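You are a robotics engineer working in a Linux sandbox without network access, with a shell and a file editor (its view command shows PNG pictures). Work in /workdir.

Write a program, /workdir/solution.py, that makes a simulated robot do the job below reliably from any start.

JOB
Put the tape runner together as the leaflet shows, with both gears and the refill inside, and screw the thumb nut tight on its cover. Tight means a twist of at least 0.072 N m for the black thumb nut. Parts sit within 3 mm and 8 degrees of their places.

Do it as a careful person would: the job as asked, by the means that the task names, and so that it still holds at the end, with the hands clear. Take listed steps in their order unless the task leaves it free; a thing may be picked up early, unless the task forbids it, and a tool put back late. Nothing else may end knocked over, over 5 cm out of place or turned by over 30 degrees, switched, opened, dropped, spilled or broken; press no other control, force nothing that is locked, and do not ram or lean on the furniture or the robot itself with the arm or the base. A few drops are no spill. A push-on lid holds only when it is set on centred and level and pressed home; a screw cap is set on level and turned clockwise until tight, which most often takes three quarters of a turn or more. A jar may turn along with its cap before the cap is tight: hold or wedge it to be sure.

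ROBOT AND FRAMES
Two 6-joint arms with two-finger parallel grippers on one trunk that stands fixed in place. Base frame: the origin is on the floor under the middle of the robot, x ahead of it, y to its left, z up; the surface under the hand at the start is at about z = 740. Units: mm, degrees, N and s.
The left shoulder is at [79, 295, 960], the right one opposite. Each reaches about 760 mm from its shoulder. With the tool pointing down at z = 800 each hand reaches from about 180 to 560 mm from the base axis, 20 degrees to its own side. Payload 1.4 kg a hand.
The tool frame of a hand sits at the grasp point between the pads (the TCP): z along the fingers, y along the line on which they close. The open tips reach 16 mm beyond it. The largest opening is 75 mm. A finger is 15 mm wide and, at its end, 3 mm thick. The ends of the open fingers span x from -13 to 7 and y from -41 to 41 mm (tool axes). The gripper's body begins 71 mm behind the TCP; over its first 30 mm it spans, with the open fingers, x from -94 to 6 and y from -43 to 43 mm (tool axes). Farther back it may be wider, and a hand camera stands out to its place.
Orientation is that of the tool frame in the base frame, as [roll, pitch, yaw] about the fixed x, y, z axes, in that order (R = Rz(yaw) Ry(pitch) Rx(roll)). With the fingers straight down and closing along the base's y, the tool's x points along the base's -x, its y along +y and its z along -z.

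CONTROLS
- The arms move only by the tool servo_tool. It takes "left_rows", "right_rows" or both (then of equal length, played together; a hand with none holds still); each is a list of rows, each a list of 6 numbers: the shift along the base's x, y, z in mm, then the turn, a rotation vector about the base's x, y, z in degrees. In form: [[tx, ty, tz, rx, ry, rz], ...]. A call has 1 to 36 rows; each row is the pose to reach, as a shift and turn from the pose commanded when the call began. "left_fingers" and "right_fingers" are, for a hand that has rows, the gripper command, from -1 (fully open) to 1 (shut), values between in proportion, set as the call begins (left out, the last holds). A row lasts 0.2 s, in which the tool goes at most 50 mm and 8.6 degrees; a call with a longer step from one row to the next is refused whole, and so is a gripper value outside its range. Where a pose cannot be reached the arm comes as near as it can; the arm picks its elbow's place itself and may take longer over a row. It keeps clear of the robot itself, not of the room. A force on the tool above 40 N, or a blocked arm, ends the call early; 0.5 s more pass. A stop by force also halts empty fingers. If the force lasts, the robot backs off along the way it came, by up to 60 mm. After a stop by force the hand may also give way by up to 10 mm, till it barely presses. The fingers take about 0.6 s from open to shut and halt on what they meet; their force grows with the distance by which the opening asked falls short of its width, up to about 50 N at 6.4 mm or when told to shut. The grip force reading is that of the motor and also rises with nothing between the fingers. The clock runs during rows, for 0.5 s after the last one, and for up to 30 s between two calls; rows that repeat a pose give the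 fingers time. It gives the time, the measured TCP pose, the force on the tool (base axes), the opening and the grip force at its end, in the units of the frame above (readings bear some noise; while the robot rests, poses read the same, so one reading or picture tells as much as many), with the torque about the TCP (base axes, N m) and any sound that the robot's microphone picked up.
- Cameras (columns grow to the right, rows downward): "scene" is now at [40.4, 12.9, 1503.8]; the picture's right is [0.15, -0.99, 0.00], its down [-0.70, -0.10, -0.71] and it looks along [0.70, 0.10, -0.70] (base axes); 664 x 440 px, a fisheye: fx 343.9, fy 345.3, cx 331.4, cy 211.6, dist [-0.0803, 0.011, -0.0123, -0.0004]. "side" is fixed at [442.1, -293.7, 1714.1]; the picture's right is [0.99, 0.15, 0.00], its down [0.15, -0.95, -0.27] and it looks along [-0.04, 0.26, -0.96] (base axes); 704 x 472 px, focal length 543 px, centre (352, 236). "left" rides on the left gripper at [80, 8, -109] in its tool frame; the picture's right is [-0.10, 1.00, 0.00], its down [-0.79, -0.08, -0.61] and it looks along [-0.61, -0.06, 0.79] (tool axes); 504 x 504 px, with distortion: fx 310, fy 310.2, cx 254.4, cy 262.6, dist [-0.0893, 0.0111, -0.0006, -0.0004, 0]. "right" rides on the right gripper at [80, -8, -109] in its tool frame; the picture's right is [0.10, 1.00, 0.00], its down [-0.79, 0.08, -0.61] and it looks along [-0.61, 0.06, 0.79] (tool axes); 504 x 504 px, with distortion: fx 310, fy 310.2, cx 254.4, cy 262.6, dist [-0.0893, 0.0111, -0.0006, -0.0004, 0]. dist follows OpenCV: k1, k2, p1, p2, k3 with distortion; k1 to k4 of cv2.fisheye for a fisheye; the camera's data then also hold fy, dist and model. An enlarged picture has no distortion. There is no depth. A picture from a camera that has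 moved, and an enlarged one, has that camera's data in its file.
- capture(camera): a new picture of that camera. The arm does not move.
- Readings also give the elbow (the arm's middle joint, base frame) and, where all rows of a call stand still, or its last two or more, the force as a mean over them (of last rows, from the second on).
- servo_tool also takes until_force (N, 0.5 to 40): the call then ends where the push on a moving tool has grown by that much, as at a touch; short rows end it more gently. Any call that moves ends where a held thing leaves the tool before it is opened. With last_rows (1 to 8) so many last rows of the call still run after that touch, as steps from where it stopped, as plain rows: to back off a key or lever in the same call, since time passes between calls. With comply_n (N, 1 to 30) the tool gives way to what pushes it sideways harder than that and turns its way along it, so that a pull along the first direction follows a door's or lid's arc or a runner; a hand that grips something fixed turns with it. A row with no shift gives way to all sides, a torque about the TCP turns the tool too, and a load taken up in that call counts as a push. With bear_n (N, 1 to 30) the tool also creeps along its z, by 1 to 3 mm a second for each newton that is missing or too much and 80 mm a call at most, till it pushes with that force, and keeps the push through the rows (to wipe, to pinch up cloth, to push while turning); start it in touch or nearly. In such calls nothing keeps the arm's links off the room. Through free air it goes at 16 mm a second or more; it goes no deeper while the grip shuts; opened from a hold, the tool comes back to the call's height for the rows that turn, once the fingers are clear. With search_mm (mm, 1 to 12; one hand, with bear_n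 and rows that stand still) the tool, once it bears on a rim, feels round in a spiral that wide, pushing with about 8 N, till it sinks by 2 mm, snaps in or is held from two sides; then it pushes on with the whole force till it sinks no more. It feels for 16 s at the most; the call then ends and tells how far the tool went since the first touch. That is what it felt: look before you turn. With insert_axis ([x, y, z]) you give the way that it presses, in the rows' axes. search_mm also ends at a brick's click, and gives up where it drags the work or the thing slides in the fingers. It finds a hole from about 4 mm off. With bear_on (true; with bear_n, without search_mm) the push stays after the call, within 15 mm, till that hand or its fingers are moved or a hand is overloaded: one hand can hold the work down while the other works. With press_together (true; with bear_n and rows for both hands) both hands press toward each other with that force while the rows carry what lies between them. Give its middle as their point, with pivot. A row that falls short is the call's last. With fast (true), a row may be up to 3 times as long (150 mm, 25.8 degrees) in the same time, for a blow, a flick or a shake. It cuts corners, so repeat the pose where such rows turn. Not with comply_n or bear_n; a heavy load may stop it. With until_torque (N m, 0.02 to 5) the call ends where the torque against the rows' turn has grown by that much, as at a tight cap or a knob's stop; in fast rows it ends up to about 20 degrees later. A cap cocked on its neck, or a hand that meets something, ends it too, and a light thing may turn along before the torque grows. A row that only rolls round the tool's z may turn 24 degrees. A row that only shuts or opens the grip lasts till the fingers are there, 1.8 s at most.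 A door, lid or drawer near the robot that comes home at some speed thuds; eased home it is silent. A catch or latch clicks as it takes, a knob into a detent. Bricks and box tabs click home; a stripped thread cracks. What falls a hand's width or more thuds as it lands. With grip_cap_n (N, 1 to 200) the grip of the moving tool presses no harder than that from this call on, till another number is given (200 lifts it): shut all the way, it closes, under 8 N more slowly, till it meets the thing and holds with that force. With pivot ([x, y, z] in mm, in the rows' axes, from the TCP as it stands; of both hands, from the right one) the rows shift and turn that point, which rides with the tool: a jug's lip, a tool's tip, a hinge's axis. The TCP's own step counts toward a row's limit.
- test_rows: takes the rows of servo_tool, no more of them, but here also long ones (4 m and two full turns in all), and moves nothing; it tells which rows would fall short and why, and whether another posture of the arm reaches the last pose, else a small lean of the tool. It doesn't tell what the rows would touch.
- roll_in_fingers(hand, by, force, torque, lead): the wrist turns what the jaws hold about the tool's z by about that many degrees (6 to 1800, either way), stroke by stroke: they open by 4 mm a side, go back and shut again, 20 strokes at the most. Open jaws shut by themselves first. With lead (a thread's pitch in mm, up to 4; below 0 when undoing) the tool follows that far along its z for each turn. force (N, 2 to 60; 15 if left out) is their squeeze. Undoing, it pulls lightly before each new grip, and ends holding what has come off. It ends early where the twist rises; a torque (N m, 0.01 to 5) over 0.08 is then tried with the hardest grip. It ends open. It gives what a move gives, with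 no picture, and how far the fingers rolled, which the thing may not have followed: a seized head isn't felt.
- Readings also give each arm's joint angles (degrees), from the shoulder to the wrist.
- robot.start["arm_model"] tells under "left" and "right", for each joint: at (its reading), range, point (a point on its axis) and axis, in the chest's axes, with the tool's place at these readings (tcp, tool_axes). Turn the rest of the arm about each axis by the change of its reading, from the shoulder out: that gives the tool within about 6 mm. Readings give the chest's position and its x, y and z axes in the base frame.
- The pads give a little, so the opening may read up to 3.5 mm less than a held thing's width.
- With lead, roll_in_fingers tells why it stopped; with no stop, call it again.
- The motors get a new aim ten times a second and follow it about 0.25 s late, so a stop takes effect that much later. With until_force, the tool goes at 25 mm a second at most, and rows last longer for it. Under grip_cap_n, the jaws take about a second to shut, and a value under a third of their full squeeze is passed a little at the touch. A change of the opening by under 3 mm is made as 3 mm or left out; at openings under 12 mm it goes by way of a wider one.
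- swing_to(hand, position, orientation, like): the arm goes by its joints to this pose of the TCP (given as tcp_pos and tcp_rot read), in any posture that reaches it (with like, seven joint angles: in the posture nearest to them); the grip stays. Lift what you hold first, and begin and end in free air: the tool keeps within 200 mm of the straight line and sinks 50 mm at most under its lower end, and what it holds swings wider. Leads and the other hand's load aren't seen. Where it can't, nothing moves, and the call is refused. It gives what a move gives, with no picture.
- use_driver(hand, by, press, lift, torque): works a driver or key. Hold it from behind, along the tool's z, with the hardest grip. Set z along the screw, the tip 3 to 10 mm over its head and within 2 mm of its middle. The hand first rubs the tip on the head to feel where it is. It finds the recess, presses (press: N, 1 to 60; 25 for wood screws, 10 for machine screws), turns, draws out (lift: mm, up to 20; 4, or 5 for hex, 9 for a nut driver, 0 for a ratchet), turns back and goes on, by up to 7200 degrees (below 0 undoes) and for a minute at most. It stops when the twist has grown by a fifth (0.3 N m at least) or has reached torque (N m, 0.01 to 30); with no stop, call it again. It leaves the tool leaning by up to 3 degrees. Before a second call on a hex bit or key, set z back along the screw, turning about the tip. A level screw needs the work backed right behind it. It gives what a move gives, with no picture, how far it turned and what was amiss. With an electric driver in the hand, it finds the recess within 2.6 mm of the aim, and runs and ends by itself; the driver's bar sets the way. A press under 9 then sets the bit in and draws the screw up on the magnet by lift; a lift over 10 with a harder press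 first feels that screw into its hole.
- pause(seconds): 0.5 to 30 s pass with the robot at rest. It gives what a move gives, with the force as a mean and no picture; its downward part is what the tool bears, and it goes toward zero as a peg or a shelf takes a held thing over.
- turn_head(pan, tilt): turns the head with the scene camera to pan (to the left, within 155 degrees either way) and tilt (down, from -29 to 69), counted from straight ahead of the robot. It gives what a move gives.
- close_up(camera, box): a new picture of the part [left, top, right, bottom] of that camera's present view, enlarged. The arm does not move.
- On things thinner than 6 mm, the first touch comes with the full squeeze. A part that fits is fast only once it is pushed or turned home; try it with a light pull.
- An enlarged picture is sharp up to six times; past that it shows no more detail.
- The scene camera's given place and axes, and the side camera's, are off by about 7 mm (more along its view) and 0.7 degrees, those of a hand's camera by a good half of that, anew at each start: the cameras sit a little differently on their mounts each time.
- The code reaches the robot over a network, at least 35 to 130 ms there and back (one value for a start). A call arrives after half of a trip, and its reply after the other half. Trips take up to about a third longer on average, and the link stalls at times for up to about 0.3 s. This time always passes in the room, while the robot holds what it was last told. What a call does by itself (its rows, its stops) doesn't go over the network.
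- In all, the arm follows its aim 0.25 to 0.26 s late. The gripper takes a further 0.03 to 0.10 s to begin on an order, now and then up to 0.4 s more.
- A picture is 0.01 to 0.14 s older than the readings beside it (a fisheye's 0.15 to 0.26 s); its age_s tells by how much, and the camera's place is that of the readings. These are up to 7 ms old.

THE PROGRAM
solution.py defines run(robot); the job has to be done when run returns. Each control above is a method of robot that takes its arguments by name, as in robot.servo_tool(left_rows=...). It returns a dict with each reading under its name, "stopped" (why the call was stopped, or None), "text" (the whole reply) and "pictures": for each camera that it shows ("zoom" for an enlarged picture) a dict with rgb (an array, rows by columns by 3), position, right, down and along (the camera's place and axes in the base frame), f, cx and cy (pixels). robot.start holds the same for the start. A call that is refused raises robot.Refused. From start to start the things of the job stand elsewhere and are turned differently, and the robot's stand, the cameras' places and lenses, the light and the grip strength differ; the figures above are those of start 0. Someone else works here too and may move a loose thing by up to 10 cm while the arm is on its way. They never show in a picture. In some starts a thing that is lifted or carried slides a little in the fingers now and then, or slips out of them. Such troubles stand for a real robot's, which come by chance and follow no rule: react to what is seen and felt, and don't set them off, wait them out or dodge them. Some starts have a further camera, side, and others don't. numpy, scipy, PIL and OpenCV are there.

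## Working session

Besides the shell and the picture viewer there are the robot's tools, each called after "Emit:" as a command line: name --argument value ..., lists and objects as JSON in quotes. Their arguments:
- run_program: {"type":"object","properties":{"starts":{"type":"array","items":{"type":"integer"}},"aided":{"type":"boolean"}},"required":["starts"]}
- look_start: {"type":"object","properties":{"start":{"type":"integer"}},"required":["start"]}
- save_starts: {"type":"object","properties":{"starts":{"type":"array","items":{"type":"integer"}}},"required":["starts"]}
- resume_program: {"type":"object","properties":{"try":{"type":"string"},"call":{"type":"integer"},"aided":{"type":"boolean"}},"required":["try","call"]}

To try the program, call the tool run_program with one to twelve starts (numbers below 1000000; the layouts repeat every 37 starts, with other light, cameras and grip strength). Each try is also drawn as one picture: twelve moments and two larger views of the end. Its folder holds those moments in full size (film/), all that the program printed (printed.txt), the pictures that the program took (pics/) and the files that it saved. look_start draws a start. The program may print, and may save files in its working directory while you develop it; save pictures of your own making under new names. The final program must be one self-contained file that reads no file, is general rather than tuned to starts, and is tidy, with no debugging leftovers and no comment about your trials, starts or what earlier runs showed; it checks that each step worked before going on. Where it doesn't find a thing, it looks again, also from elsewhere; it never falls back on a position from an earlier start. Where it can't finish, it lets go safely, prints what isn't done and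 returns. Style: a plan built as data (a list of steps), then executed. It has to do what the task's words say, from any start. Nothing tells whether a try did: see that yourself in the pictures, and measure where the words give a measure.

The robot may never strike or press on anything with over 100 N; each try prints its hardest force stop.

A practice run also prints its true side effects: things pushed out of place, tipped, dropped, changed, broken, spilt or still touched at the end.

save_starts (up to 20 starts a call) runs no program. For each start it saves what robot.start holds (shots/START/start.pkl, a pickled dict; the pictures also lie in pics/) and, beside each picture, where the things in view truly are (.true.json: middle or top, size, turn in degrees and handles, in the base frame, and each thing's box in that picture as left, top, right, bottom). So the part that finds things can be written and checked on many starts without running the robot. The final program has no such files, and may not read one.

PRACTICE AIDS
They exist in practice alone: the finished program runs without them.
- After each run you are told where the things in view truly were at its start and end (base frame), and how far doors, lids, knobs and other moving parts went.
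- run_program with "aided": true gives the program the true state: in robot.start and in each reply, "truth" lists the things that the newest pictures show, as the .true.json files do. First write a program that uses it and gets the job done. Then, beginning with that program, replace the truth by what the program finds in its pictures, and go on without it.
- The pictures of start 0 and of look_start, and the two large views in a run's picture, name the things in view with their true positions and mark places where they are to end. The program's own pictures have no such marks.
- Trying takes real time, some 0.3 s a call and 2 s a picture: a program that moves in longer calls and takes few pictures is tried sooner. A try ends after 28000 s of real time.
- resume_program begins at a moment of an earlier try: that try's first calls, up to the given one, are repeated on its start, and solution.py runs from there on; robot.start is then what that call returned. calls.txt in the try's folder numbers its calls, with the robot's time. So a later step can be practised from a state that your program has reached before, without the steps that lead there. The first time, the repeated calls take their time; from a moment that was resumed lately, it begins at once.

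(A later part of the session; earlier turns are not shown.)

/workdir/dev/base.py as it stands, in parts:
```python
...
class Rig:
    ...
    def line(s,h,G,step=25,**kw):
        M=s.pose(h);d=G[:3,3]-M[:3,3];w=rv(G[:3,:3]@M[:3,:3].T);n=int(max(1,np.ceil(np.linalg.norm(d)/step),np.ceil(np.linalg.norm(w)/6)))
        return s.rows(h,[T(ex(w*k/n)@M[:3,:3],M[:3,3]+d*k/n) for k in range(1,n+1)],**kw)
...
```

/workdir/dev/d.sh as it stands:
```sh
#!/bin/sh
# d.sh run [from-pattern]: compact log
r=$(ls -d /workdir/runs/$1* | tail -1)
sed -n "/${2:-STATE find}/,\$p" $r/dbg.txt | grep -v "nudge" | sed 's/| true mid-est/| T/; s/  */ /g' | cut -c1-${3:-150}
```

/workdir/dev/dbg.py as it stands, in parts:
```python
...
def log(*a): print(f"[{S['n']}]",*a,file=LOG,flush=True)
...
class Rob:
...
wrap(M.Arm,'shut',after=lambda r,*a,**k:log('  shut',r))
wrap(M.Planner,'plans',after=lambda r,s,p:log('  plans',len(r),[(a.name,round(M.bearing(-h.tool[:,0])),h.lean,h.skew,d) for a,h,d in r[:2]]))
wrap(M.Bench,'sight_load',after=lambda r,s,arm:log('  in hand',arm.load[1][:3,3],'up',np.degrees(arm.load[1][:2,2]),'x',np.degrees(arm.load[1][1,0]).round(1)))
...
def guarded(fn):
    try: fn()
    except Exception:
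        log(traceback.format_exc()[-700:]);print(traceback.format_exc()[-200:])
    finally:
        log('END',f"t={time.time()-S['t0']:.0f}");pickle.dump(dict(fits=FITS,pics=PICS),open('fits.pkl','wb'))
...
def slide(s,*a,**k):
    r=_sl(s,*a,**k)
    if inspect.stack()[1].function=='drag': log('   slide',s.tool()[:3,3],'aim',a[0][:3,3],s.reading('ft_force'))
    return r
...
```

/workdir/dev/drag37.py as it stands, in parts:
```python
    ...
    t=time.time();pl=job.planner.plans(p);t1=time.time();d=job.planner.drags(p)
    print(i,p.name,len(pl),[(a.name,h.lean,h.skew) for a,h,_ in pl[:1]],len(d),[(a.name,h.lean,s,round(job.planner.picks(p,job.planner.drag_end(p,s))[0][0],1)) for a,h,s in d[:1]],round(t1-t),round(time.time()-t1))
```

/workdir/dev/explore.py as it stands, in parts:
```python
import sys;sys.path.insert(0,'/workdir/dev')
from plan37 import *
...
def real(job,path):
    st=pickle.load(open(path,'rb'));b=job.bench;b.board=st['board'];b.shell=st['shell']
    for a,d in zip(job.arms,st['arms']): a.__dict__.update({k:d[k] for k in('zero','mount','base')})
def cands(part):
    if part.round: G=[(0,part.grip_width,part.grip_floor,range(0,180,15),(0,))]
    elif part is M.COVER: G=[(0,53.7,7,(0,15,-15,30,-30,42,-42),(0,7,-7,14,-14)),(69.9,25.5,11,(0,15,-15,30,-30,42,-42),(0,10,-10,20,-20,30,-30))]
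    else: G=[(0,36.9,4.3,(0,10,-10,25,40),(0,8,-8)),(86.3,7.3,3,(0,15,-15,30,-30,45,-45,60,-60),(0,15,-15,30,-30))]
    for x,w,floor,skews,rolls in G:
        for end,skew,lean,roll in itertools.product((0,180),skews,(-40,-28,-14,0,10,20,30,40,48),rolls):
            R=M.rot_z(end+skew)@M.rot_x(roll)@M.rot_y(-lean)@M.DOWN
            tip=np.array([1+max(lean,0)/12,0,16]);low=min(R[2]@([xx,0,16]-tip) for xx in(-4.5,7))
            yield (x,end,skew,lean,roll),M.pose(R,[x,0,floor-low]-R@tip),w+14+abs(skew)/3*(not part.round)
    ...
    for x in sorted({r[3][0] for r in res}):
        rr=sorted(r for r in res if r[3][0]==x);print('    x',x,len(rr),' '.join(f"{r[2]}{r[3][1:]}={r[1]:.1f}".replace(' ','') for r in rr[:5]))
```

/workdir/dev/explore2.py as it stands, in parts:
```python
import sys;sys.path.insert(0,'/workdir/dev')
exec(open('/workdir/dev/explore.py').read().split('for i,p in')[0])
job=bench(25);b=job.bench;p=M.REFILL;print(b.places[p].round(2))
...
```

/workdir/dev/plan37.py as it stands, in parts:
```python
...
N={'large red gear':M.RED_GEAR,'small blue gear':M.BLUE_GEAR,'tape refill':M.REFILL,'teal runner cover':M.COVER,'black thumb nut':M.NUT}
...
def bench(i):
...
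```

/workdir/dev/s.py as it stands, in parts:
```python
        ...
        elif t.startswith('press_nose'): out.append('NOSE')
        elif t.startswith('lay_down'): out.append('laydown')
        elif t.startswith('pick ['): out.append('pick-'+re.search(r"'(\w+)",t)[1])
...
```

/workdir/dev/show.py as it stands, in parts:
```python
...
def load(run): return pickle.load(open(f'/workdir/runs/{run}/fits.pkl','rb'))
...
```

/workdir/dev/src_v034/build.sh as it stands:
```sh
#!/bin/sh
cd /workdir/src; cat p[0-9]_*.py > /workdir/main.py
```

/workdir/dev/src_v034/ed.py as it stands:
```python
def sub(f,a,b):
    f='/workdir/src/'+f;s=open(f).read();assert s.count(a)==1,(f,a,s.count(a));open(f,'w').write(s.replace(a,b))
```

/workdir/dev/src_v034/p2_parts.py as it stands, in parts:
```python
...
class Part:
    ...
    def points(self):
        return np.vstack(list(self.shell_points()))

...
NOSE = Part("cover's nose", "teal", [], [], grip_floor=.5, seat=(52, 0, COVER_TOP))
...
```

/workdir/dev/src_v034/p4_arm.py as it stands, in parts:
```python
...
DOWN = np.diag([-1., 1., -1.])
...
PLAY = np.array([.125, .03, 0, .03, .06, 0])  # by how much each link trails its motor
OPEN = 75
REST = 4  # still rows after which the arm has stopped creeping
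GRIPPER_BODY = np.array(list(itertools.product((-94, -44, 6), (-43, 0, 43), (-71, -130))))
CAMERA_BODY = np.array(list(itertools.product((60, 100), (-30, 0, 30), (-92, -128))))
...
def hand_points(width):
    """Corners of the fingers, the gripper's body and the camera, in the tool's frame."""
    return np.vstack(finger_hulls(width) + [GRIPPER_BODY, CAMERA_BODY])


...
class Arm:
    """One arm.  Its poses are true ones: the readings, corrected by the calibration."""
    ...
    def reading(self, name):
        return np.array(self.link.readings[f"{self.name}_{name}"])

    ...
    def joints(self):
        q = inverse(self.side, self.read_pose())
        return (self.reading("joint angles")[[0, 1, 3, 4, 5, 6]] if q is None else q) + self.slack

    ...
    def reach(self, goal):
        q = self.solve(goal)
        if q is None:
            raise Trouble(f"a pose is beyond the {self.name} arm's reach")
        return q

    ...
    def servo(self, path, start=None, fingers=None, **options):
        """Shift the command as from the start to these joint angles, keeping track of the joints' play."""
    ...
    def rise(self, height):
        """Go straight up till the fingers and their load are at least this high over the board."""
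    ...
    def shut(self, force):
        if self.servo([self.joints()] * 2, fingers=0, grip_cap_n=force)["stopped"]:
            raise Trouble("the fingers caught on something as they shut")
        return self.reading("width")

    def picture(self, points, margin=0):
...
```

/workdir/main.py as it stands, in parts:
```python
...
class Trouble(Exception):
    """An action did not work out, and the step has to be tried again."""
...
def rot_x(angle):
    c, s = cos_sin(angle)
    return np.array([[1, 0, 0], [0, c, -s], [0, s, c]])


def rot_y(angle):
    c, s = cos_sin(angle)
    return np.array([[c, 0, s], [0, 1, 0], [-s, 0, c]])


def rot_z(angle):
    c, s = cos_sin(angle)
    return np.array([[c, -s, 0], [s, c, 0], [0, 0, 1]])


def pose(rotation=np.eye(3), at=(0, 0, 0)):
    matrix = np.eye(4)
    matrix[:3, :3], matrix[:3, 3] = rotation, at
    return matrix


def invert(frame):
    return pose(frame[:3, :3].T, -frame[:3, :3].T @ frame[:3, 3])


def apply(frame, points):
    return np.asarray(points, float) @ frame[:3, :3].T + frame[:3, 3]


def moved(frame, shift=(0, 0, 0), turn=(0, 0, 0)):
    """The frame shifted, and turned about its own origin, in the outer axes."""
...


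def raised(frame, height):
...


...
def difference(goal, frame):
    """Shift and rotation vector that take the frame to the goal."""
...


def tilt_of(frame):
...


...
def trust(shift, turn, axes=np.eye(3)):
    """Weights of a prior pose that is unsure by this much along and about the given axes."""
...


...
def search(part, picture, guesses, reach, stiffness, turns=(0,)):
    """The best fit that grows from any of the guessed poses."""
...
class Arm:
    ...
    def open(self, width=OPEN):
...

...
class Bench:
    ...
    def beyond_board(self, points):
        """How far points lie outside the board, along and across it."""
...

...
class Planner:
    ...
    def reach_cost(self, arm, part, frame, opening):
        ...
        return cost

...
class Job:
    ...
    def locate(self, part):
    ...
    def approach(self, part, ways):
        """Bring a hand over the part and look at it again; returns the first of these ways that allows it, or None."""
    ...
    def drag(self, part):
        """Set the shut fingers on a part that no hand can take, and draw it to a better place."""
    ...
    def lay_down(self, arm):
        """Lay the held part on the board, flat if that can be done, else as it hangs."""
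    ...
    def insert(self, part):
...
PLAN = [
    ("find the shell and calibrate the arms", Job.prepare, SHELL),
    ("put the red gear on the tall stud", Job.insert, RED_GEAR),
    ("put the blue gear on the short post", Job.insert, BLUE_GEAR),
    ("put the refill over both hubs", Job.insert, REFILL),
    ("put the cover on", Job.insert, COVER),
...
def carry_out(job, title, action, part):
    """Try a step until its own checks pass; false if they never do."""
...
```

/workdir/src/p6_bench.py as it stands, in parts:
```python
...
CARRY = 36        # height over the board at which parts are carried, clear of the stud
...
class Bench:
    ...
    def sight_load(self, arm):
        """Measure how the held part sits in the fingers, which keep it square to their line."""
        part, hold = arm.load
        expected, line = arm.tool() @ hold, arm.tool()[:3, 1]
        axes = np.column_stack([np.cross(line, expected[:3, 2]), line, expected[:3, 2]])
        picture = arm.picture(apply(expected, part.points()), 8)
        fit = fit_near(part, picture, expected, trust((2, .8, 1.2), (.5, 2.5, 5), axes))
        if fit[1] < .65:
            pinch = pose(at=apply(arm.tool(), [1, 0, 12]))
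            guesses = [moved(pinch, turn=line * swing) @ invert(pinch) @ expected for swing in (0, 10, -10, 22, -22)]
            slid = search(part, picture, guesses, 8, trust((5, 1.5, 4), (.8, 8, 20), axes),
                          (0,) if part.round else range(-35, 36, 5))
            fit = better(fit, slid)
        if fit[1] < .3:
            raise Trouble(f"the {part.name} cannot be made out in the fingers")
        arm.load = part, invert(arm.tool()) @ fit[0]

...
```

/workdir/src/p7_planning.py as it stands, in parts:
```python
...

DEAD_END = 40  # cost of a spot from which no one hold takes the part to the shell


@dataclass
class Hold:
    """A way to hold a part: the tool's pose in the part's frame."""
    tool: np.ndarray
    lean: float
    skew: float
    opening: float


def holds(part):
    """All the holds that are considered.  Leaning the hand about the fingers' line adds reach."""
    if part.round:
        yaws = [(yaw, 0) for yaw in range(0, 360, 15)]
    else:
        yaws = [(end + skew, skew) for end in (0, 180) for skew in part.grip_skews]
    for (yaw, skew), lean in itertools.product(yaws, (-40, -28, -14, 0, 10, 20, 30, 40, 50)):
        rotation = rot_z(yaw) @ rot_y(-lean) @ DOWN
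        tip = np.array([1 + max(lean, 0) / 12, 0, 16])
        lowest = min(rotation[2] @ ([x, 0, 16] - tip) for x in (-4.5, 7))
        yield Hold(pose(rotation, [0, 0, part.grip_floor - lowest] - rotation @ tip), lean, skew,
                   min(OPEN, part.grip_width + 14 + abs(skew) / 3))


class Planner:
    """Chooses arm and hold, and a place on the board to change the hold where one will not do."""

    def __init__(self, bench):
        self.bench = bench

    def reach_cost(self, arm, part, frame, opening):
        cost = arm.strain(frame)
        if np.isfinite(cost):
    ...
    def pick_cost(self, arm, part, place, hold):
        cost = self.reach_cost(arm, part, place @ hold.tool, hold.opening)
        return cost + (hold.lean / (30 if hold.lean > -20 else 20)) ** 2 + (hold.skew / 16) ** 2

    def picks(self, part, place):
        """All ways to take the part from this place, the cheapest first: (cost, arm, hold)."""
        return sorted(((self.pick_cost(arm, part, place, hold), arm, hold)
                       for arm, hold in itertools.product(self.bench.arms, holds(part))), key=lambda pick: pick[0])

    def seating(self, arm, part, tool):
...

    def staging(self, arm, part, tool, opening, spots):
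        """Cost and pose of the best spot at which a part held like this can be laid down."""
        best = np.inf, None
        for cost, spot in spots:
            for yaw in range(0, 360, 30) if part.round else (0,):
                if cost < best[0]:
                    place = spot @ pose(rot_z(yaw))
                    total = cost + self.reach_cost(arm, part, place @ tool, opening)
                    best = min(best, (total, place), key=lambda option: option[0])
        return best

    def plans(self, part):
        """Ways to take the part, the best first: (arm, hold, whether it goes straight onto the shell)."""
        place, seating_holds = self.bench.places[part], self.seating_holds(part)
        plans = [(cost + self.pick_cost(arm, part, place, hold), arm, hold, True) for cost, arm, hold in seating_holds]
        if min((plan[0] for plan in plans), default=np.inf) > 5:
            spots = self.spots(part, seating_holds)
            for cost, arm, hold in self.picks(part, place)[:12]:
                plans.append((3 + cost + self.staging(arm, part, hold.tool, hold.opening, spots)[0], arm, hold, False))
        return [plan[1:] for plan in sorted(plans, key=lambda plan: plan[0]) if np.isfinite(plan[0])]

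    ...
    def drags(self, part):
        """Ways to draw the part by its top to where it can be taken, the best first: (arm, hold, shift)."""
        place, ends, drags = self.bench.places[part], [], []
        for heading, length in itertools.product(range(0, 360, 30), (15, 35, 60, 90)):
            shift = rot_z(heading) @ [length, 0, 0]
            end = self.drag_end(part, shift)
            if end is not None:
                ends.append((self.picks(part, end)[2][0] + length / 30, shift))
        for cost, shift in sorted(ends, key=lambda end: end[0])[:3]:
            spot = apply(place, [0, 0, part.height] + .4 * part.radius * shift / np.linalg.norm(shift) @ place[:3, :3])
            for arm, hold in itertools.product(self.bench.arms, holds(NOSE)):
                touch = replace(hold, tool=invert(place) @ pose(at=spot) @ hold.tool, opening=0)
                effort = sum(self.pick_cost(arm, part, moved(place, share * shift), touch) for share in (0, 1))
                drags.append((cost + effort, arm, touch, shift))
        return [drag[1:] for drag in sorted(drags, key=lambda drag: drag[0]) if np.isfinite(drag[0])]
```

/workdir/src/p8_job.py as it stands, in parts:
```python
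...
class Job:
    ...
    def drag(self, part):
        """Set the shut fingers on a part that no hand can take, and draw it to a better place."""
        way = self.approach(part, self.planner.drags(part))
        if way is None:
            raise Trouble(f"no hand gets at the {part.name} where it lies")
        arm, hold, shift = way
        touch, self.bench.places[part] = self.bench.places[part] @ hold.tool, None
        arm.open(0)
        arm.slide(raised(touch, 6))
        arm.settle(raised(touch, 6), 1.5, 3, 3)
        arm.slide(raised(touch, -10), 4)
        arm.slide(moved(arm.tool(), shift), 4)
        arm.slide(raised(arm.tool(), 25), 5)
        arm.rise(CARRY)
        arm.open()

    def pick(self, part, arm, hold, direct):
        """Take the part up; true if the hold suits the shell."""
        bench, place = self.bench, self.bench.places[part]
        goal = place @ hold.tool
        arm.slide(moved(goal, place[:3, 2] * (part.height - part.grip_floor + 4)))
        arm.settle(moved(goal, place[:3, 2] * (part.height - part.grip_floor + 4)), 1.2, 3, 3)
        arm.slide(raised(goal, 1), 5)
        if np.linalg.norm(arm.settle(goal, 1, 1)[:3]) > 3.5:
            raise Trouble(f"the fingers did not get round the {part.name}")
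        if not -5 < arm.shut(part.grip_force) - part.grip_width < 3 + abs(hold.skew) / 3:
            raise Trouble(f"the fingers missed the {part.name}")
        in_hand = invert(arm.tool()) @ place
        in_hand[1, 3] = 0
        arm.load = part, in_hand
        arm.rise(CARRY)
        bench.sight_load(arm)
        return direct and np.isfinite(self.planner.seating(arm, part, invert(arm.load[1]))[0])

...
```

```bash
cd /workdir; cat > dev/explore3.py <<'E'
import sys;sys.path.insert(0,'/workdir/dev')
exec(open('/workdir/dev/explore.py').read().split('def cands')[0])
def cands():
    for x in (0,25,45,62):
        w=53.7-.405*x
        for end,skew,lean,roll in itertools.product((0,180),(0,10,-10,20,-20,30,-30,42,-42),(20,30,40,46,52),(0,7,-7,14,-14,21,-21)):
            if w*np.sin(np.radians(abs(roll)))>13.2: continue
            R=M.rot_x(roll)@M.rot_z(end+skew)@M.rot_y(-lean)@M.DOWN
            tip=np.array([1+max(lean,0)/12,0,16]);low=min(R[2]@([xx,0,16]-tip) for xx in(-4.5,7))
            yield (x,end,skew,lean,roll),M.pose(R,[x,0,7-low]-R@tip),w+14+abs(skew)/3
p=M.COVER
for i in (3,-3,18,19,5,0):
    job=bench(abs(i));b=job.bench;res=[]
    for q in N.values():
        if q is p: break
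        b.fitted.append(q);del b.places[q]
    if i<0:
        real(job,'/workdir/runs/034_start3/state_221.pkl');b.places[p]=[f['r'][0] for f in pickle.load(open('/workdir/runs/034_start3/fits.pkl','rb'))['fits'] if f['n']==238][0]
    for arm in job.arms:
        for key,tool,op in cands():
            c=job.planner.reach_cost(arm,p,b.places[p]@tool,min(op,75))
            if np.isfinite(c): res.append((c+(key[3]/30)**2+(key[2]/16)**2+(key[4]/10)**2,c,arm.name[0],key))
    print(i,len(res))
    for x in sorted({r[3][0] for r in res}):
        rr=sorted(r for r in res if r[3][0]==x);print('    x',x,len(rr),' '.join(f"{r[2]}{r[3][1:]}={r[1]:.1f}".replace(' ','') for r in rr[:5]))
E
python3 dev/explore3.py; python3 dev/show.py 036_start3 233 254 262; cp v/f.png v/a.png
```

```text
3 65
    x 0 11 r(180,-20,46,14)=1.6 r(180,-30,52,7)=0.6 r(180,-30,46,14)=0.2 r(180,-20,52,7)=4.6 r(180,-42,46,7)=0.5
    x 25 12 r(180,-20,52,7)=0.4 r(180,-20,46,14)=0.0 r(180,-30,52,7)=0.0 r(180,-30,46,7)=0.7 r(180,-30,40,14)=0.3
    x 45 18 r(180,-20,52,7)=0.0 r(180,-20,46,14)=0.0 r(180,-20,40,14)=1.0 r(180,-30,46,7)=0.1 r(180,-30,52,0)=0.3
    x 62 24 r(180,-20,52,7)=0.0 r(180,-10,46,14)=0.7 r(180,-20,40,14)=0.3 r(180,-20,46,14)=0.0 r(180,-30,46,7)=0.0
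-3 60
    x 0 8 r(180,-30,52,7)=0.8 r(180,-30,46,14)=0.3 r(180,-42,52,7)=0.0 r(180,-42,46,14)=0.0 l(0,42,46,14)=0.9
    x 25 11 r(180,-20,46,14)=0.7 r(180,-30,52,7)=0.0 r(180,-20,52,7)=2.6 r(180,-30,46,14)=0.0 r(180,-42,46,7)=0.3
    x 45 12 r(180,-20,52,7)=0.5 r(180,-20,46,14)=0.0 r(180,-30,52,7)=0.0 r(180,-30,46,7)=0.8 r(180,-30,40,14)=0.3
    x 62 29 r(180,-20,52,7)=0.1 r(180,-10,52,14)=0.1 r(180,-20,46,14)=0.0 r(180,-30,46,7)=0.2 r(180,-10,40,21)=0.2
18 40
    x 0 10 r(0,-30,46,-14)=1.0 r(0,-20,52,-14)=2.5 r(0,-30,52,-14)=0.9 r(0,-30,52,-7)=2.5 r(0,-42,46,-7)=1.3
    x 25 8 r(0,-20,52,-14)=1.4 r(0,-30,46,-14)=0.2 r(0,-30,52,-7)=2.1 r(0,-42,52,-7)=0.0 r(0,-42,46,-7)=1.1
    x 45 8 r(0,-30,46,-14)=0.5 r(0,-30,40,-21)=0.0 r(0,-42,52,-7)=0.0 r(0,-42,46,-14)=0.0 r(0,-42,40,-14)=0.7
    x 62 14 r(0,-30,46,-14)=0.9 l(180,10,46,-21)=1.7 l(180,20,40,-21)=1.7 l(180,30,40,-21)=0.1 r(0,-30,40,-21)=0.1
19 49
    x 0 8 r(180,-30,52,14)=0.0 r(180,-30,46,14)=0.8 r(180,-42,52,7)=0.0 r(180,-42,46,14)=0.0 r(180,-42,52,14)=0.0
    x 25 8 r(180,-30,46,14)=0.4 r(180,-30,52,14)=0.0 r(180,-30,52,7)=3.3 r(180,-42,52,7)=0.0 r(180,-42,46,14)=0.0
    x 45 16 r(180,-30,46,14)=0.2 r(180,-20,46,21)=0.0 r(180,-30,52,14)=0.0 r(180,-20,40,21)=1.5 r(180,-30,52,7)=2.5
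    x 62 17 r(180,-30,46,14)=0.2 r(180,-20,46,21)=0.0 r(180,-30,52,14)=0.0 r(180,-20,52,14)=2.0 r(180,-20,40,21)=1.1
5 184
    x 0 38 l(180,10,46,-14)=0.3 l(180,20,46,-7)=0.7 r(0,-20,52,-7)=0.3 l(180,20,40,-14)=0.3 r(0,-20,46,-14)=0.0
    x 25 39 l(180,20,46,-7)=0.0 l(180,10,46,-14)=0.0 l(180,10,40,-14)=0.6 l(180,20,40,-14)=0.0 l(180,30,40,-7)=0.0
    x 45 47 l(180,20,46,-7)=0.0 l(180,10,40,-14)=0.3 l(180,10,46,-14)=0.0 l(180,20,40,-14)=0.0 l(180,20,30,-14)=0.8
    x 62 60 l(180,10,40,-14)=0.2 l(180,20,46,-7)=0.0 l(180,10,46,-14)=0.0 l(180,20,30,-14)=0.4 l(180,20,40,-14)=0.0
0 180
    x 0 37 l(0,10,30,14)=3.4 l(0,20,30,14)=2.2 l(0,20,30,7)=4.2 l(0,20,40,7)=3.9 l(0,30,30,7)=2.7
    x 25 41 l(0,20,30,14)=0.0 l(0,20,40,7)=1.1 l(0,20,40,14)=0.0 l(0,10,30,14)=2.0 l(0,20,46,7)=1.4
    x 45 55 l(0,20,40,7)=0.0 l(0,20,46,0)=0.0 l(0,20,46,7)=0.0 l(0,20,40,14)=0.0 l(0,30,40,7)=0.0
    x 62 47 l(0,20,46,0)=0.4 l(0,20,40,7)=0.5 l(0,20,46,7)=0.0 l(0,10,40,14)=0.5 l(0,10,46,7)=1.8
```

View /workdir/v/a.png

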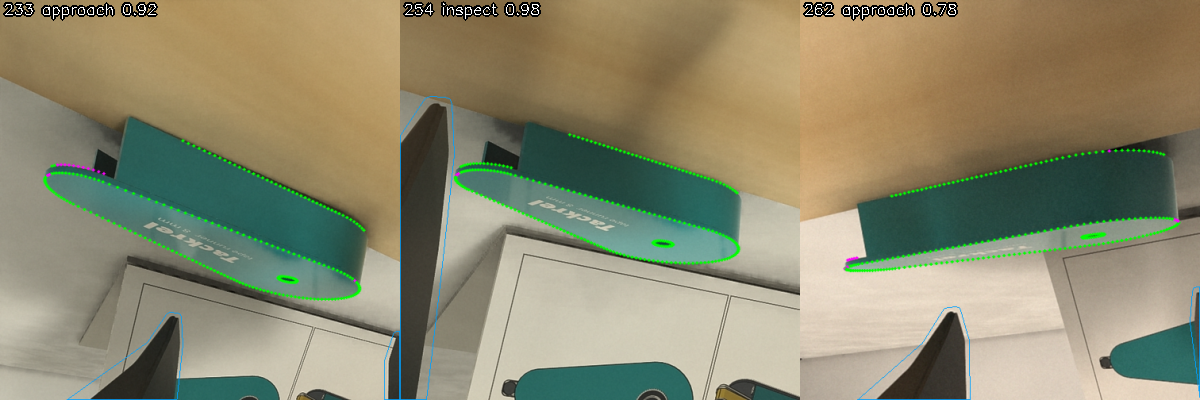

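```bash
cd /workdir/src; grep -n "grip_width\|grip_skews" *.py | cut -c1-170; sed -n 178,186p ../runs/037_start25/calls.txt; head -12 ../runs/037_start25/calls.txt
```

```text
p2_parts.py:51:    grip_width: float = 0
p2_parts.py:54:    grip_skews: tuple = (0,)  # turns of the fingers from square across an oblong part
p2_parts.py:120:    return Part(name, colour, rims, solids, [(0, hub, 4, 12, "any")], grip_width=2 * hub, grip_floor=7, **details)
p2_parts.py:142:    round=False, grip_width=36.9, grip_floor=4.3, grip_skews=(0, 10, -10, 25, 40), seat=(0, 0, 5.2), guide=11)
p2_parts.py:148:    round=False, gloss=.35, grip_width=53.7, grip_floor=7, grip_skews=(0, 8, -8, 25, -25, 42, -42),
p2_parts.py:156:    grip_width=22, grip_floor=2.5, grip_force=24, seat=(0, 0, 23.5), guide=3.5, spans=(180, 150, 120, 90, 60))
p4_arm.py:137:        return self.reading("width") < self.load[0].grip_width - 6
p7_planning.py:20:        yaws = [(end + skew, skew) for end in (0, 180) for skew in part.grip_skews]
p7_planning.py:26:                   min(OPEN, part.grip_width + 14 + abs(skew) / 3))
p7_planning.py:57:            costs.append(self.reach_cost(arm, part, frame, part.grip_width + 8) + turned / 200)
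p8_job.py:56:        self.arm.servo(path, fingers=NUT.grip_width + 30)
p8_job.py:147:        if not -5 < arm.shut(part.grip_force) - part.grip_width < 3 + abs(hold.skew) / 3:
p8_job.py:167:        lowest = np.vstack([apply(now, part.points()), apply(arm.tool(), hand_points(part.grip_width + 10))])[:, 2].min()
p8_job.py:170:            place = self.planner.staging(arm, part, tool, part.grip_width + 10, spots)[1]
p8_job.py:284:        arm.open(NUT.grip_width + 30)
p8_job.py:289:        arm.open(NUT.grip_width + 30)
178 221.5 s servo_tool
179 223.7 s servo_tool
180 227.8 s servo_tool
181 231.2 s servo_tool
182 233.6 s servo_tool
183 234.5 s servo_tool
184 236.7 s servo_tool
185 237.8 s servo_tool
186 242.8 s servo_tool
1 4.2 s servo_tool
2 8.6 s servo_tool
3 9.9 s turn_head
4 9.9 s capture
5 10.0 s close_up
6 10.1 s close_up
7 10.3 s close_up
8 10.8 s close_up
9 11.0 s close_up
10 11.3 s close_up
11 11.7 s close_up
12 12.2 s close_up
```

```bash
cd /workdir/src; python3 - <<'E'
from ed import sub
sub('p2_parts.py','''    grip_skews: tuple = (0,)  # turns of the fingers from square across an oblong part
''','''    grip_skews: tuple = (0,)  # turns of the fingers from square across an oblong part
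    waist: tuple = ()         # (x, width) of a narrower place, which rolled fingers get round too
''')
sub('p2_parts.py','''grip_skews=(0, 8, -8, 25, -25, 42, -42),
    seat=''','''grip_skews=(0, 8, -8, 25, -25), waist=(42, 36.8),
    seat=''')
sub('p4_arm.py','self.load[0].grip_width - 6','self.load[0].grip_width / 2')
sub('p4_arm.py','''OPEN = 75
''','''OPEN = 75
PINCH = np.array([1, 0, 12])  # where the finger tips hold a part
''')
s=open('p7_planning.py').read()
a=s.index('@dataclass');b=s.index('class Planner')
s=s[:a]+'''@dataclass
class Hold:
    """A way to hold a part, with the tool's pose in the part's frame."""
    tool: np.ndarray
    unrolled: np.ndarray  # that pose once the fingers have righted the part
    lean: float
    skew: float
    width: float
    opening: float
    risk: float


def holds(part, at_waist=False):
    """All the holds that are considered.  Leaning the hand about the fingers' line adds reach."""
    x, width = part.waist if at_waist else (0, part.grip_width)
    skews, rolls = (range(-30, 31, 10), (0, 7, -7, 14, -14)) if at_waist else (part.grip_skews, (0,))
    axis = pose(at=(0, 0, part.grip_floor))
    for yaw, skew, lean in itertools.product(range(0, 360, 15 if part.round else 180), skews, LEANS):
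        rotation = rot_z(yaw + skew) @ rot_y(-lean) @ DOWN
        tip = np.array([1 + max(lean, 0) / 12, 0, 16])
        lowest = min(rotation[2] @ ([corner, 0, 16] - tip) for corner in (-4.5, 7))
        tool = pose(rotation, [x, 0, part.grip_floor - lowest] - rotation @ tip)
        for roll in rolls:
            risk = (lean / (30 if lean > -20 else 20)) ** 2 + (skew / 16) ** 2 + (roll / 10) ** 2 + at_waist
            yield Hold(axis @ pose(rot_x(roll)) @ invert(axis) @ tool, tool, lean, skew, width,
                       min(OPEN, width + 14 + abs(skew) / 3 + 4 * at_waist), risk)


'''+s[b:]
open('p7_planning.py','w').write(s)
sub('p7_planning.py','''takes the part to the shell

''','''takes the part to the shell
LEANS = (-40, -28, -14, 0, 10, 20, 30, 40, 48)

''')
sub('p7_planning.py','''        cost = self.reach_cost(arm, part, place @ hold.tool, hold.opening)
        return cost + (hold.lean / (30 if hold.lean > -20 else 20)) ** 2 + (hold.skew / 16) ** 2

    def picks(self, part, place):
        """All ways to take the part from this place, the cheapest first: (cost, arm, hold)."""
        return sorted(((self.pick_cost(arm, part, place, hold), arm, hold)
                       for arm, hold in itertools.product(self.bench.arms, holds(part))), key=lambda pick: pick[0])
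''','''        return self.reach_cost(arm, part, place @ hold.tool, hold.opening) + hold.risk

    def picks(self, part, place, options):
        """The ways to take the part from this place in these holds, the cheapest first: (cost, arm, hold)."""
        return sorted(((self.pick_cost(arm, part, place, hold), arm, hold)
                       for arm, hold in itertools.product(self.bench.arms, options)), key=lambda pick: pick[0])
''')
sub('p7_planning.py','''            for cost, arm, hold in self.picks(part, place)[:12]:
                plans.append((3 + cost + self.staging(arm, part, hold.tool, hold.opening, spots)[0], arm, hold, False))
''','''            options = [*holds(part), *(holds(part, at_waist=True) if part.waist else ())]
            for cost, arm, hold in self.picks(part, place, options)[:12]:
                cost += 3 + self.staging(arm, part, hold.unrolled, hold.opening, spots)[0]
                plans.append((cost, arm, hold, False))
''')
sub('p7_planning.py','self.picks(part, end)[2][0]','self.picks(part, end, holds(part))[2][0]')
sub('p7_planning.py','''        for cost, shift in sorted(ends, key=lambda end: end[0])[:3]:
            spot = apply(place, [0, 0, part.height] + .4 * part.radius * shift / np.linalg.norm(shift) @ place[:3, :3])
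            for arm, hold in itertools.product(self.bench.arms, holds(NOSE)):
                touch = replace(hold, tool=invert(place) @ pose(at=spot) @ hold.tool, opening=0)
''','''        bore = pose(at=apply(place, [0, 0, part.height]))
        for cost, shift in sorted(ends, key=lambda end: end[0])[:3]:
            for arm, hold in itertools.product(self.bench.arms, holds(NOSE)):
                touch = replace(hold, tool=invert(place) @ bore @ hold.tool, opening=0)
''')
sub('p7_planning.py','draw the part by its top to','draw the part by its bore to')
sub('p8_job.py','''arm.shut(part.grip_force) - part.grip_width < 3 + abs(hold.skew) / 3:''','''arm.shut(part.grip_force) - hold.width < hold.opening - hold.width - 11:''')
sub('p8_job.py','''        in_hand[1, 3] = 0
''','''        in_hand[1, 3] -= apply(in_hand @ hold.tool, PINCH)[1]
''')
sub('p8_job.py','''        lowest = np.vstack([apply(now, part.points()), apply(arm.tool(), hand_points(part.grip_width + 10))])[:, 2].min()
''','''        opening = arm.reading("width") + 10
        lowest = np.vstack([apply(now, part.points()), apply(arm.tool(), hand_points(opening))])[:, 2].min()
''')
sub('p8_job.py','tool, part.grip_width + 10, spots)','tool, opening, spots)')
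sub('p8_job.py','''        arm.slide(raised(arm.tool(), 25), 5)
        arm.rise(CARRY)
''','''        arm.servo([arm.reach(raised(arm.tool(), rise)) for rise in (7, 14, 21, 28)])
        arm.rise(CARRY)
''')
sub('p6_bench.py','''            pinch = pose(at=apply(arm.tool(), [1, 0, 12]))
            guesses = [moved(pinch, turn=line * swing) @ invert(pinch) @ expected for swing in (0, 10, -10, 22, -22)]
            slid = search(part, picture, guesses, 8, trust((5, 1.5, 4), (.8, 8, 20), axes),
                          (0,) if part.round else range(-35, 36, 5))
''','''            pinch = pose(at=apply(arm.tool(), PINCH))
            squaring = np.degrees(np.cross(expected[:3, 1], line)) * np.sign(expected[:3, 1] @ line)
            guesses = [moved(pinch, turn=line * swing + squaring * share) @ invert(pinch) @ expected
                       for swing in (0, 10, -10, 22, -22) for share in ((0,) if part.round else (0, .5, 1))]
            slid = search(part, picture, guesses, 8, trust((5, 1.5, 4), (3, 8, 20), axes),
                          (0,) if part.round else range(-20, 21, 5))
''')
sub('p6_bench.py','''"""Measure how the held part sits in the fingers, which keep it square to their line."""''','''"""Measure how the held part sits in the fingers, which may have turned it square to their line."""''')
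E
sh build.sh; cd ..; sed -i 's/job.planner.picks(p,job.planner.drag_end(p,s))/job.planner.picks(p,job.planner.drag_end(p,s),M.holds(p))/; s/h.lean,h.skew) for a,h,_/h.lean,h.skew,h.width,round(h.risk,1)) for a,h,_/' dev/drag37.py; python3 dev/drag37.py
sed -i "s/h.lean,h.skew,d) for a,h,d in r\[:2\]/h.lean,h.skew,h.width,round(h.risk,1),d) for a,h,d in r[:2]/" dev/dbg.py
cat >> dev/dbg.py <<'E'
_fo=M.Arm.follow
def follow(s,w,*a,**k):
    try: return _fo(s,w,*a,**k)
    except M.Trouble:
        log('   follow gap',M.difference(s.tool(w[-1]),s.tool()),s.reading('ft_force'));raise
M.Arm.follow=follow
E
```

```text
1 refill 0 [] 160 [('left', 0, array([ 7.5, 13. ,  0. ]), np.float64(4.0))] 0 1
3 cover 7 [('right', 48, -10, 36.8, 5.9)] 42 [('right', 40, array([-60.,   0.,   0.]), np.float64(2.0))] 1 1
9 blue gear 12 [('right', -28, 0, 12.06, 2.0)] 385 [('left', 0, array([35.,  0.,  0.]), np.float64(0.0))] 0 3
18 cover 1 [('right', 48, -30, 36.8, 9.0)] 36 [('right', 40, array([-77.9, -45. ,   0. ]), np.float64(0.8))] 1 0
18 refill 2 [('left', 40, 40, 36.9, 8.0)] 0 [] 0 0
19 cover 1 [('right', 48, -30, 36.8, 9.0)] 56 [('right', 40, array([-52., -30.,   0.]), np.float64(1.3))] 1 1
25 refill 0 [] 67 [('left', 30, array([-90.,   0.,   0.]), np.float64(0.0))] 0 1
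5 cover 12 [('left', 40, 10, 36.8, 5.1)] 106 [('left', 30, array([-30.3,  17.5,   0. ]), np.float64(1.0))] 1 1
```

Emit:
resume_program --try "034_start3" --call 221 --aided true

```text
start 3: the program ran to its end; ended at 431 s after 111 calls; force stops 0; side effects: none; picture: runs/039_start3/film.png
truly, at the start (base frame, mm): large red gear middle [411.0, 149.0, 756.0], turned -66.0 degrees; small blue gear middle [369.0, -105.0, 756.0], turned 102.0 degrees; tape refill middle [544.0, 303.0, 752.0], turned 99.0 degrees; teal runner cover middle [637.0, -47.0, 755.0], turned -97.0 degrees; black thumb nut middle [427.0, 4.0, 754.0], turned 170.0 degrees; runner parts board middle [495.0, 30.0, 747.0], turned -90.0 degrees; grey runner shell middle [530.0, 26.0, 762.0], turned -90.0 degrees; foam sticker f middle [640.0, -473.0, 754.0], turned -90.0 degrees; red foam heart middle [637.0, -539.0, 754.0], turned -90.0 degrees; foam sticker o middle [640.0, -605.0, 754.0], turned -90.0 degrees
truly, at the end (base frame, mm): large red gear middle [531.0, 54.0, 758.0], turned -25.0 degrees; small blue gear middle [530.0, 23.0, 758.0], turned 73.0 degrees; tape refill middle [531.0, 19.0, 760.0], turned -91.0 degrees; teal runner cover middle [530.0, 26.0, 760.0], turned -91.0 degrees; black thumb nut middle [446.0, -86.0, 754.0], turned 166.0 degrees; foam sticker f middle [640.0, -473.0, 754.0], turned -90.0 degrees; red foam heart middle [637.0, -539.0, 754.0], turned -90.0 degrees
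Trying to put the cover on: the fingers caught on something as they shut.
```

Emit:
resume_program --try "034_start25" --call 168 --aided true

```text
start 25: the program ran to its end; ended at 311 s after 75 calls; force stops 0; side effects: none; picture: runs/040_start25/film.png
truly, at the start (base frame, mm): large red gear middle [429.0, -19.0, 756.0], turned 34.0 degrees; small blue gear middle [358.0, -148.0, 752.0], turned 125.0 degrees; tape refill middle [636.0, 194.0, 750.0], turned 87.0 degrees; teal runner cover middle [589.0, -180.0, 758.0], turned 83.0 degrees; black thumb nut middle [407.0, 134.0, 754.0], turned -178.0 degrees; runner parts board middle [495.0, 30.0, 747.0], turned -90.0 degrees; grey runner shell middle [530.0, 26.0, 762.0], turned -90.0 degrees
truly, at the end (base frame, mm): large red gear middle [531.0, 54.0, 758.0], turned 3.0 degrees; small blue gear middle [530.0, 22.0, 758.0], turned -109.0 degrees; tape refill middle [531.0, 18.0, 760.0], turned -90.0 degrees; teal runner cover middle [590.0, -180.0, 758.0], turned 83.0 degrees; black thumb nut middle [407.0, 134.0, 754.0], turned -178.0 degrees; foam sticker f middle [640.0, -473.0, 754.0], turned -90.0 degrees; red foam heart middle [637.0, -539.0, 754.0], turned -90.0 degrees; foam sticker o middle [640.0, -605.0, 754.0], turned -90.0 degrees
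```

```bash
cd /workdir; sh dev/d.sh 039 RESUME 190 | grep -v "locate\|fetch\|insert"| head -48; echo; sh dev/d.sh 040 RESUME 170 | grep "slide\|identify ref"
```

```text
[0] RESUME /workdir/runs/034_start3/state_221.pkl 0.0
[221] plans 4 [('right', 176, 48, -20, 36.8, 7.1, False), ('right', 157, 48, -30, 36.8, 7.6, False)]
[228] inspect cover q=0.98 [631.3 -32.7 746.6] yaw -98.3 tilt 12.4 | T [ 7.8 13.2 -1.1] yaw -97.0 tilt 12
[228] plans 5 [('right', 176, 48, -20, 36.8, 7.1, False), ('right', 157, 48, -30, 36.8, 7.6, False)]
[228] approach ['cover'] t=8
[233] approach cover q=0.86 [632.9 -33.2 746. ] yaw -96.9 tilt 12.0 | T [ 5.6 13.9 -0.3] yaw -97.0 tilt 12
[233] pick ['cover', 'right'] t=12
[235] settle [-0.4 0.5 0.7 -0. 0.2 0.1]
[241] settle [ 0. 0.2 0.4 -0.2 0.1 0.2]
[241] HOLD r66/48
[242] STOP stopped in row 2 (right hand): the held thing left the tool; the commanded pose is now the measured one
[242] TROUBLE the fingers caught on something as they shut
[242] recover [] t=22
[246] plans 4 [('right', 176, 48, -20, 36.8, 7.1, False), ('right', 157, 48, -30, 36.8, 7.6, False)]
[249] inspect cover q=0.98 [647.5 -30.1 745.3] yaw -109.5 tilt 9.2 | T [ 8.4 14.2 -1.8] yaw -109.0 tilt 9
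[249] plans 8 [('right', 168, 48, -20, 36.8, 5.6, False), ('right', -174, 48, -10, 36.8, 5.9, False)]
[249] approach ['cover'] t=32
[254] approach cover q=0.85 [650.1 -29.6 744.9] yaw -108.3 tilt 8.6 | T [ 5.3 13.9 -1.3] yaw -109.0 tilt 9
[254] pick ['cover', 'right'] t=35
[257] settle [ 0.8 0.3 1. -0.3 -0.1 0.2]
[264] settle [ 0.7 0. 2.6 0.1 0. -0. ]
[264] HOLD r52/45
[265] shut 38.4
[267] sight_load cover q=0.13 [648.6 -27.5 790.9] yaw -107.9 tilt 8.7 | T [10.6 14.8 -1.4] yaw -120.0 tilt 7
[267] sight_load cover q=0.59 [655.6 -30.9 791.2] yaw -117.7 tilt 5.9 | T [ 8.4 16.3 -1.8] yaw -120.0 tilt 7
[267] in hand [-16.1 7.6 51.3] up [-43. -4.4] x -10.6
[267] lay_down ['right'] t=46
[271] settle [ 1.5 -2.3 -1. -0.1 0.1 -0.2]
[271] let_go ['right'] t=55
[274] plans 15 [('left', 180, -14, 0, 53.7, 0.2, True), ('left', 0, 20, 0, 53.7, 0.4, True)]
[280] inspect cover q=1.00 [399.4 224.6 748.8] yaw -92.3 tilt 1.6 | T [ 7.9 10. -0.1] yaw -92.0 tilt 0
[280] plans 15 [('left', 180, -14, 0, 53.7, 0.2, True), ('left', 0, 20, 0, 53.7, 0.4, True)]
[280] approach ['cover'] t=64
[286] approach cover q=1.00 [398.3 223.5 750.7] yaw -91.4 tilt 0.4 | T [ 8.3 11.2 -1.6] yaw -92.0 tilt 0
[286] pick ['cover', 'left'] t=69
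[289] settle [-0. -0.1 0.8 0.1 0. 0.1]
[294] settle [-0.6 -0.3 0.8 0.1 0.1 0.1]
[294] HOLD l89/14
[295] shut 53.5
[297] sight_load cover q=0.99 [397.1 223.7 788.3] yaw -91.8 tilt 0.6 | T [ 7.7 12.1 -1.3] yaw -92.0 tilt 0
[297] in hand [-0.7 -0.2 23. ] up [13.7 0. ] x 0.6
[297] line_up ['left'] t=79
[299] sight_shell shell q=0.88 [523.6 42.1 749.1] yaw -90.6 tilt 0.0 | T [ 5.7 12.8 -0.6] yaw -91.0 tilt 0
[302] sight_load cover q=1.00 [523.4 43. 769.6] yaw -90.6 tilt 0.5 | T [ 6.8 12.9 -1.2] yaw -91.0 tilt 1
[302] in hand [-0.7 -0.1 22.9] up [13.8 0. ] x 0.5
[303] sight_shell shell q=0.00 [523.6 42.1 749. ] yaw -90.6 tilt 0.0 | T [ 5.7 12.8 -0.5] yaw -91.0 tilt 0
[303] sight_shell shell q=0.00 [523.6 42.1 749. ] yaw -90.6 tilt 0.0 | T [ 5.7 12.8 -0.5] yaw -91.0 tilt 0
[303] lower ['left'] t=88

[178] slide [635.6 155.3 773.5] aim [638.3 154.4 778.7] [ 2.1 -0.5 -1.1]
[181] slide [642.1 152.8 775.1] aim [638.3 154.4 762.7] [ 0.6 -0.2 -0.9]
[183] slide [552.7 151.8 775. ] aim [552.1 152.8 775.1] [ 2. -0.1 0. ]
[194] identify refill q=0.98 [562.2 150. 749. ] yaw 35.5 tilt 0.9 | T [-7.4 6.2 0.4] yaw 36.0 tilt 0
```

```bash
cd /workdir/src; python3 - <<'E'
from ed import sub
sub('p4_arm.py','''        if self.servo([self.joints()] * 2, fingers=0, grip_cap_n=force)["stopped"]:
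            raise Trouble("the fingers caught on something as they shut")
        return self.reading("width")
''','''        """Shut the fingers, a second time if the part shifts between them and stops them; returns their opening."""
        for _ in range(2):
            if not self.servo([self.joints()] * 2, fingers=0, grip_cap_n=force)["stopped"]:
                return self.reading("width")
        raise Trouble("the fingers caught on something as they shut")
''')
E
sh build.sh; cd ..; cat >> dev/dbg.py <<'E'
def hard_only(robot):
    """Calibrate, then only get the awkward parts to a good place."""
    def free(job,part):
        for _ in range(4):
            job.locate(part);pl=job.planner
            if pl.picks(part,job.bench.places[part],M.holds(part))[0][0]<2: log('EASY',part.name);return
            way=job.approach(part,pl.plans(part))
            if way is None: job.drag(part)
            else: job.pick(part,*way);job.lay_down(way[0])
    def go():
        job=M.Job(Rob(robot));M.ATTEMPTS=4
        M.carry_out(job,*M.PLAN[0])
        for p in (M.BLUE_GEAR,M.REFILL,M.COVER):
            pl=job.bench.places[p]
            if pl is None or M.tilt_of(pl)>4 or job.planner.picks(p,pl,M.holds(p))[0][0]>2 or job.bench.beyond_board(pl[:3,3]).max()>0:
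                M.carry_out(job,'free '+p.name,free,p)
    guarded(go)
E
cat > solution.py <<'E'
import sys; sys.path.insert(0,'/workdir/dev')
from dbg import *
def run(robot): hard_only(robot)
E
sed -i "s/elif t.startswith('lay_down')/elif t.startswith('drag \['): out.append('DRAG')\n        elif t.startswith('EASY'): out.append(t)\n        elif t.startswith('lay_down')/" dev/s.py
```

```text
(no output)
```

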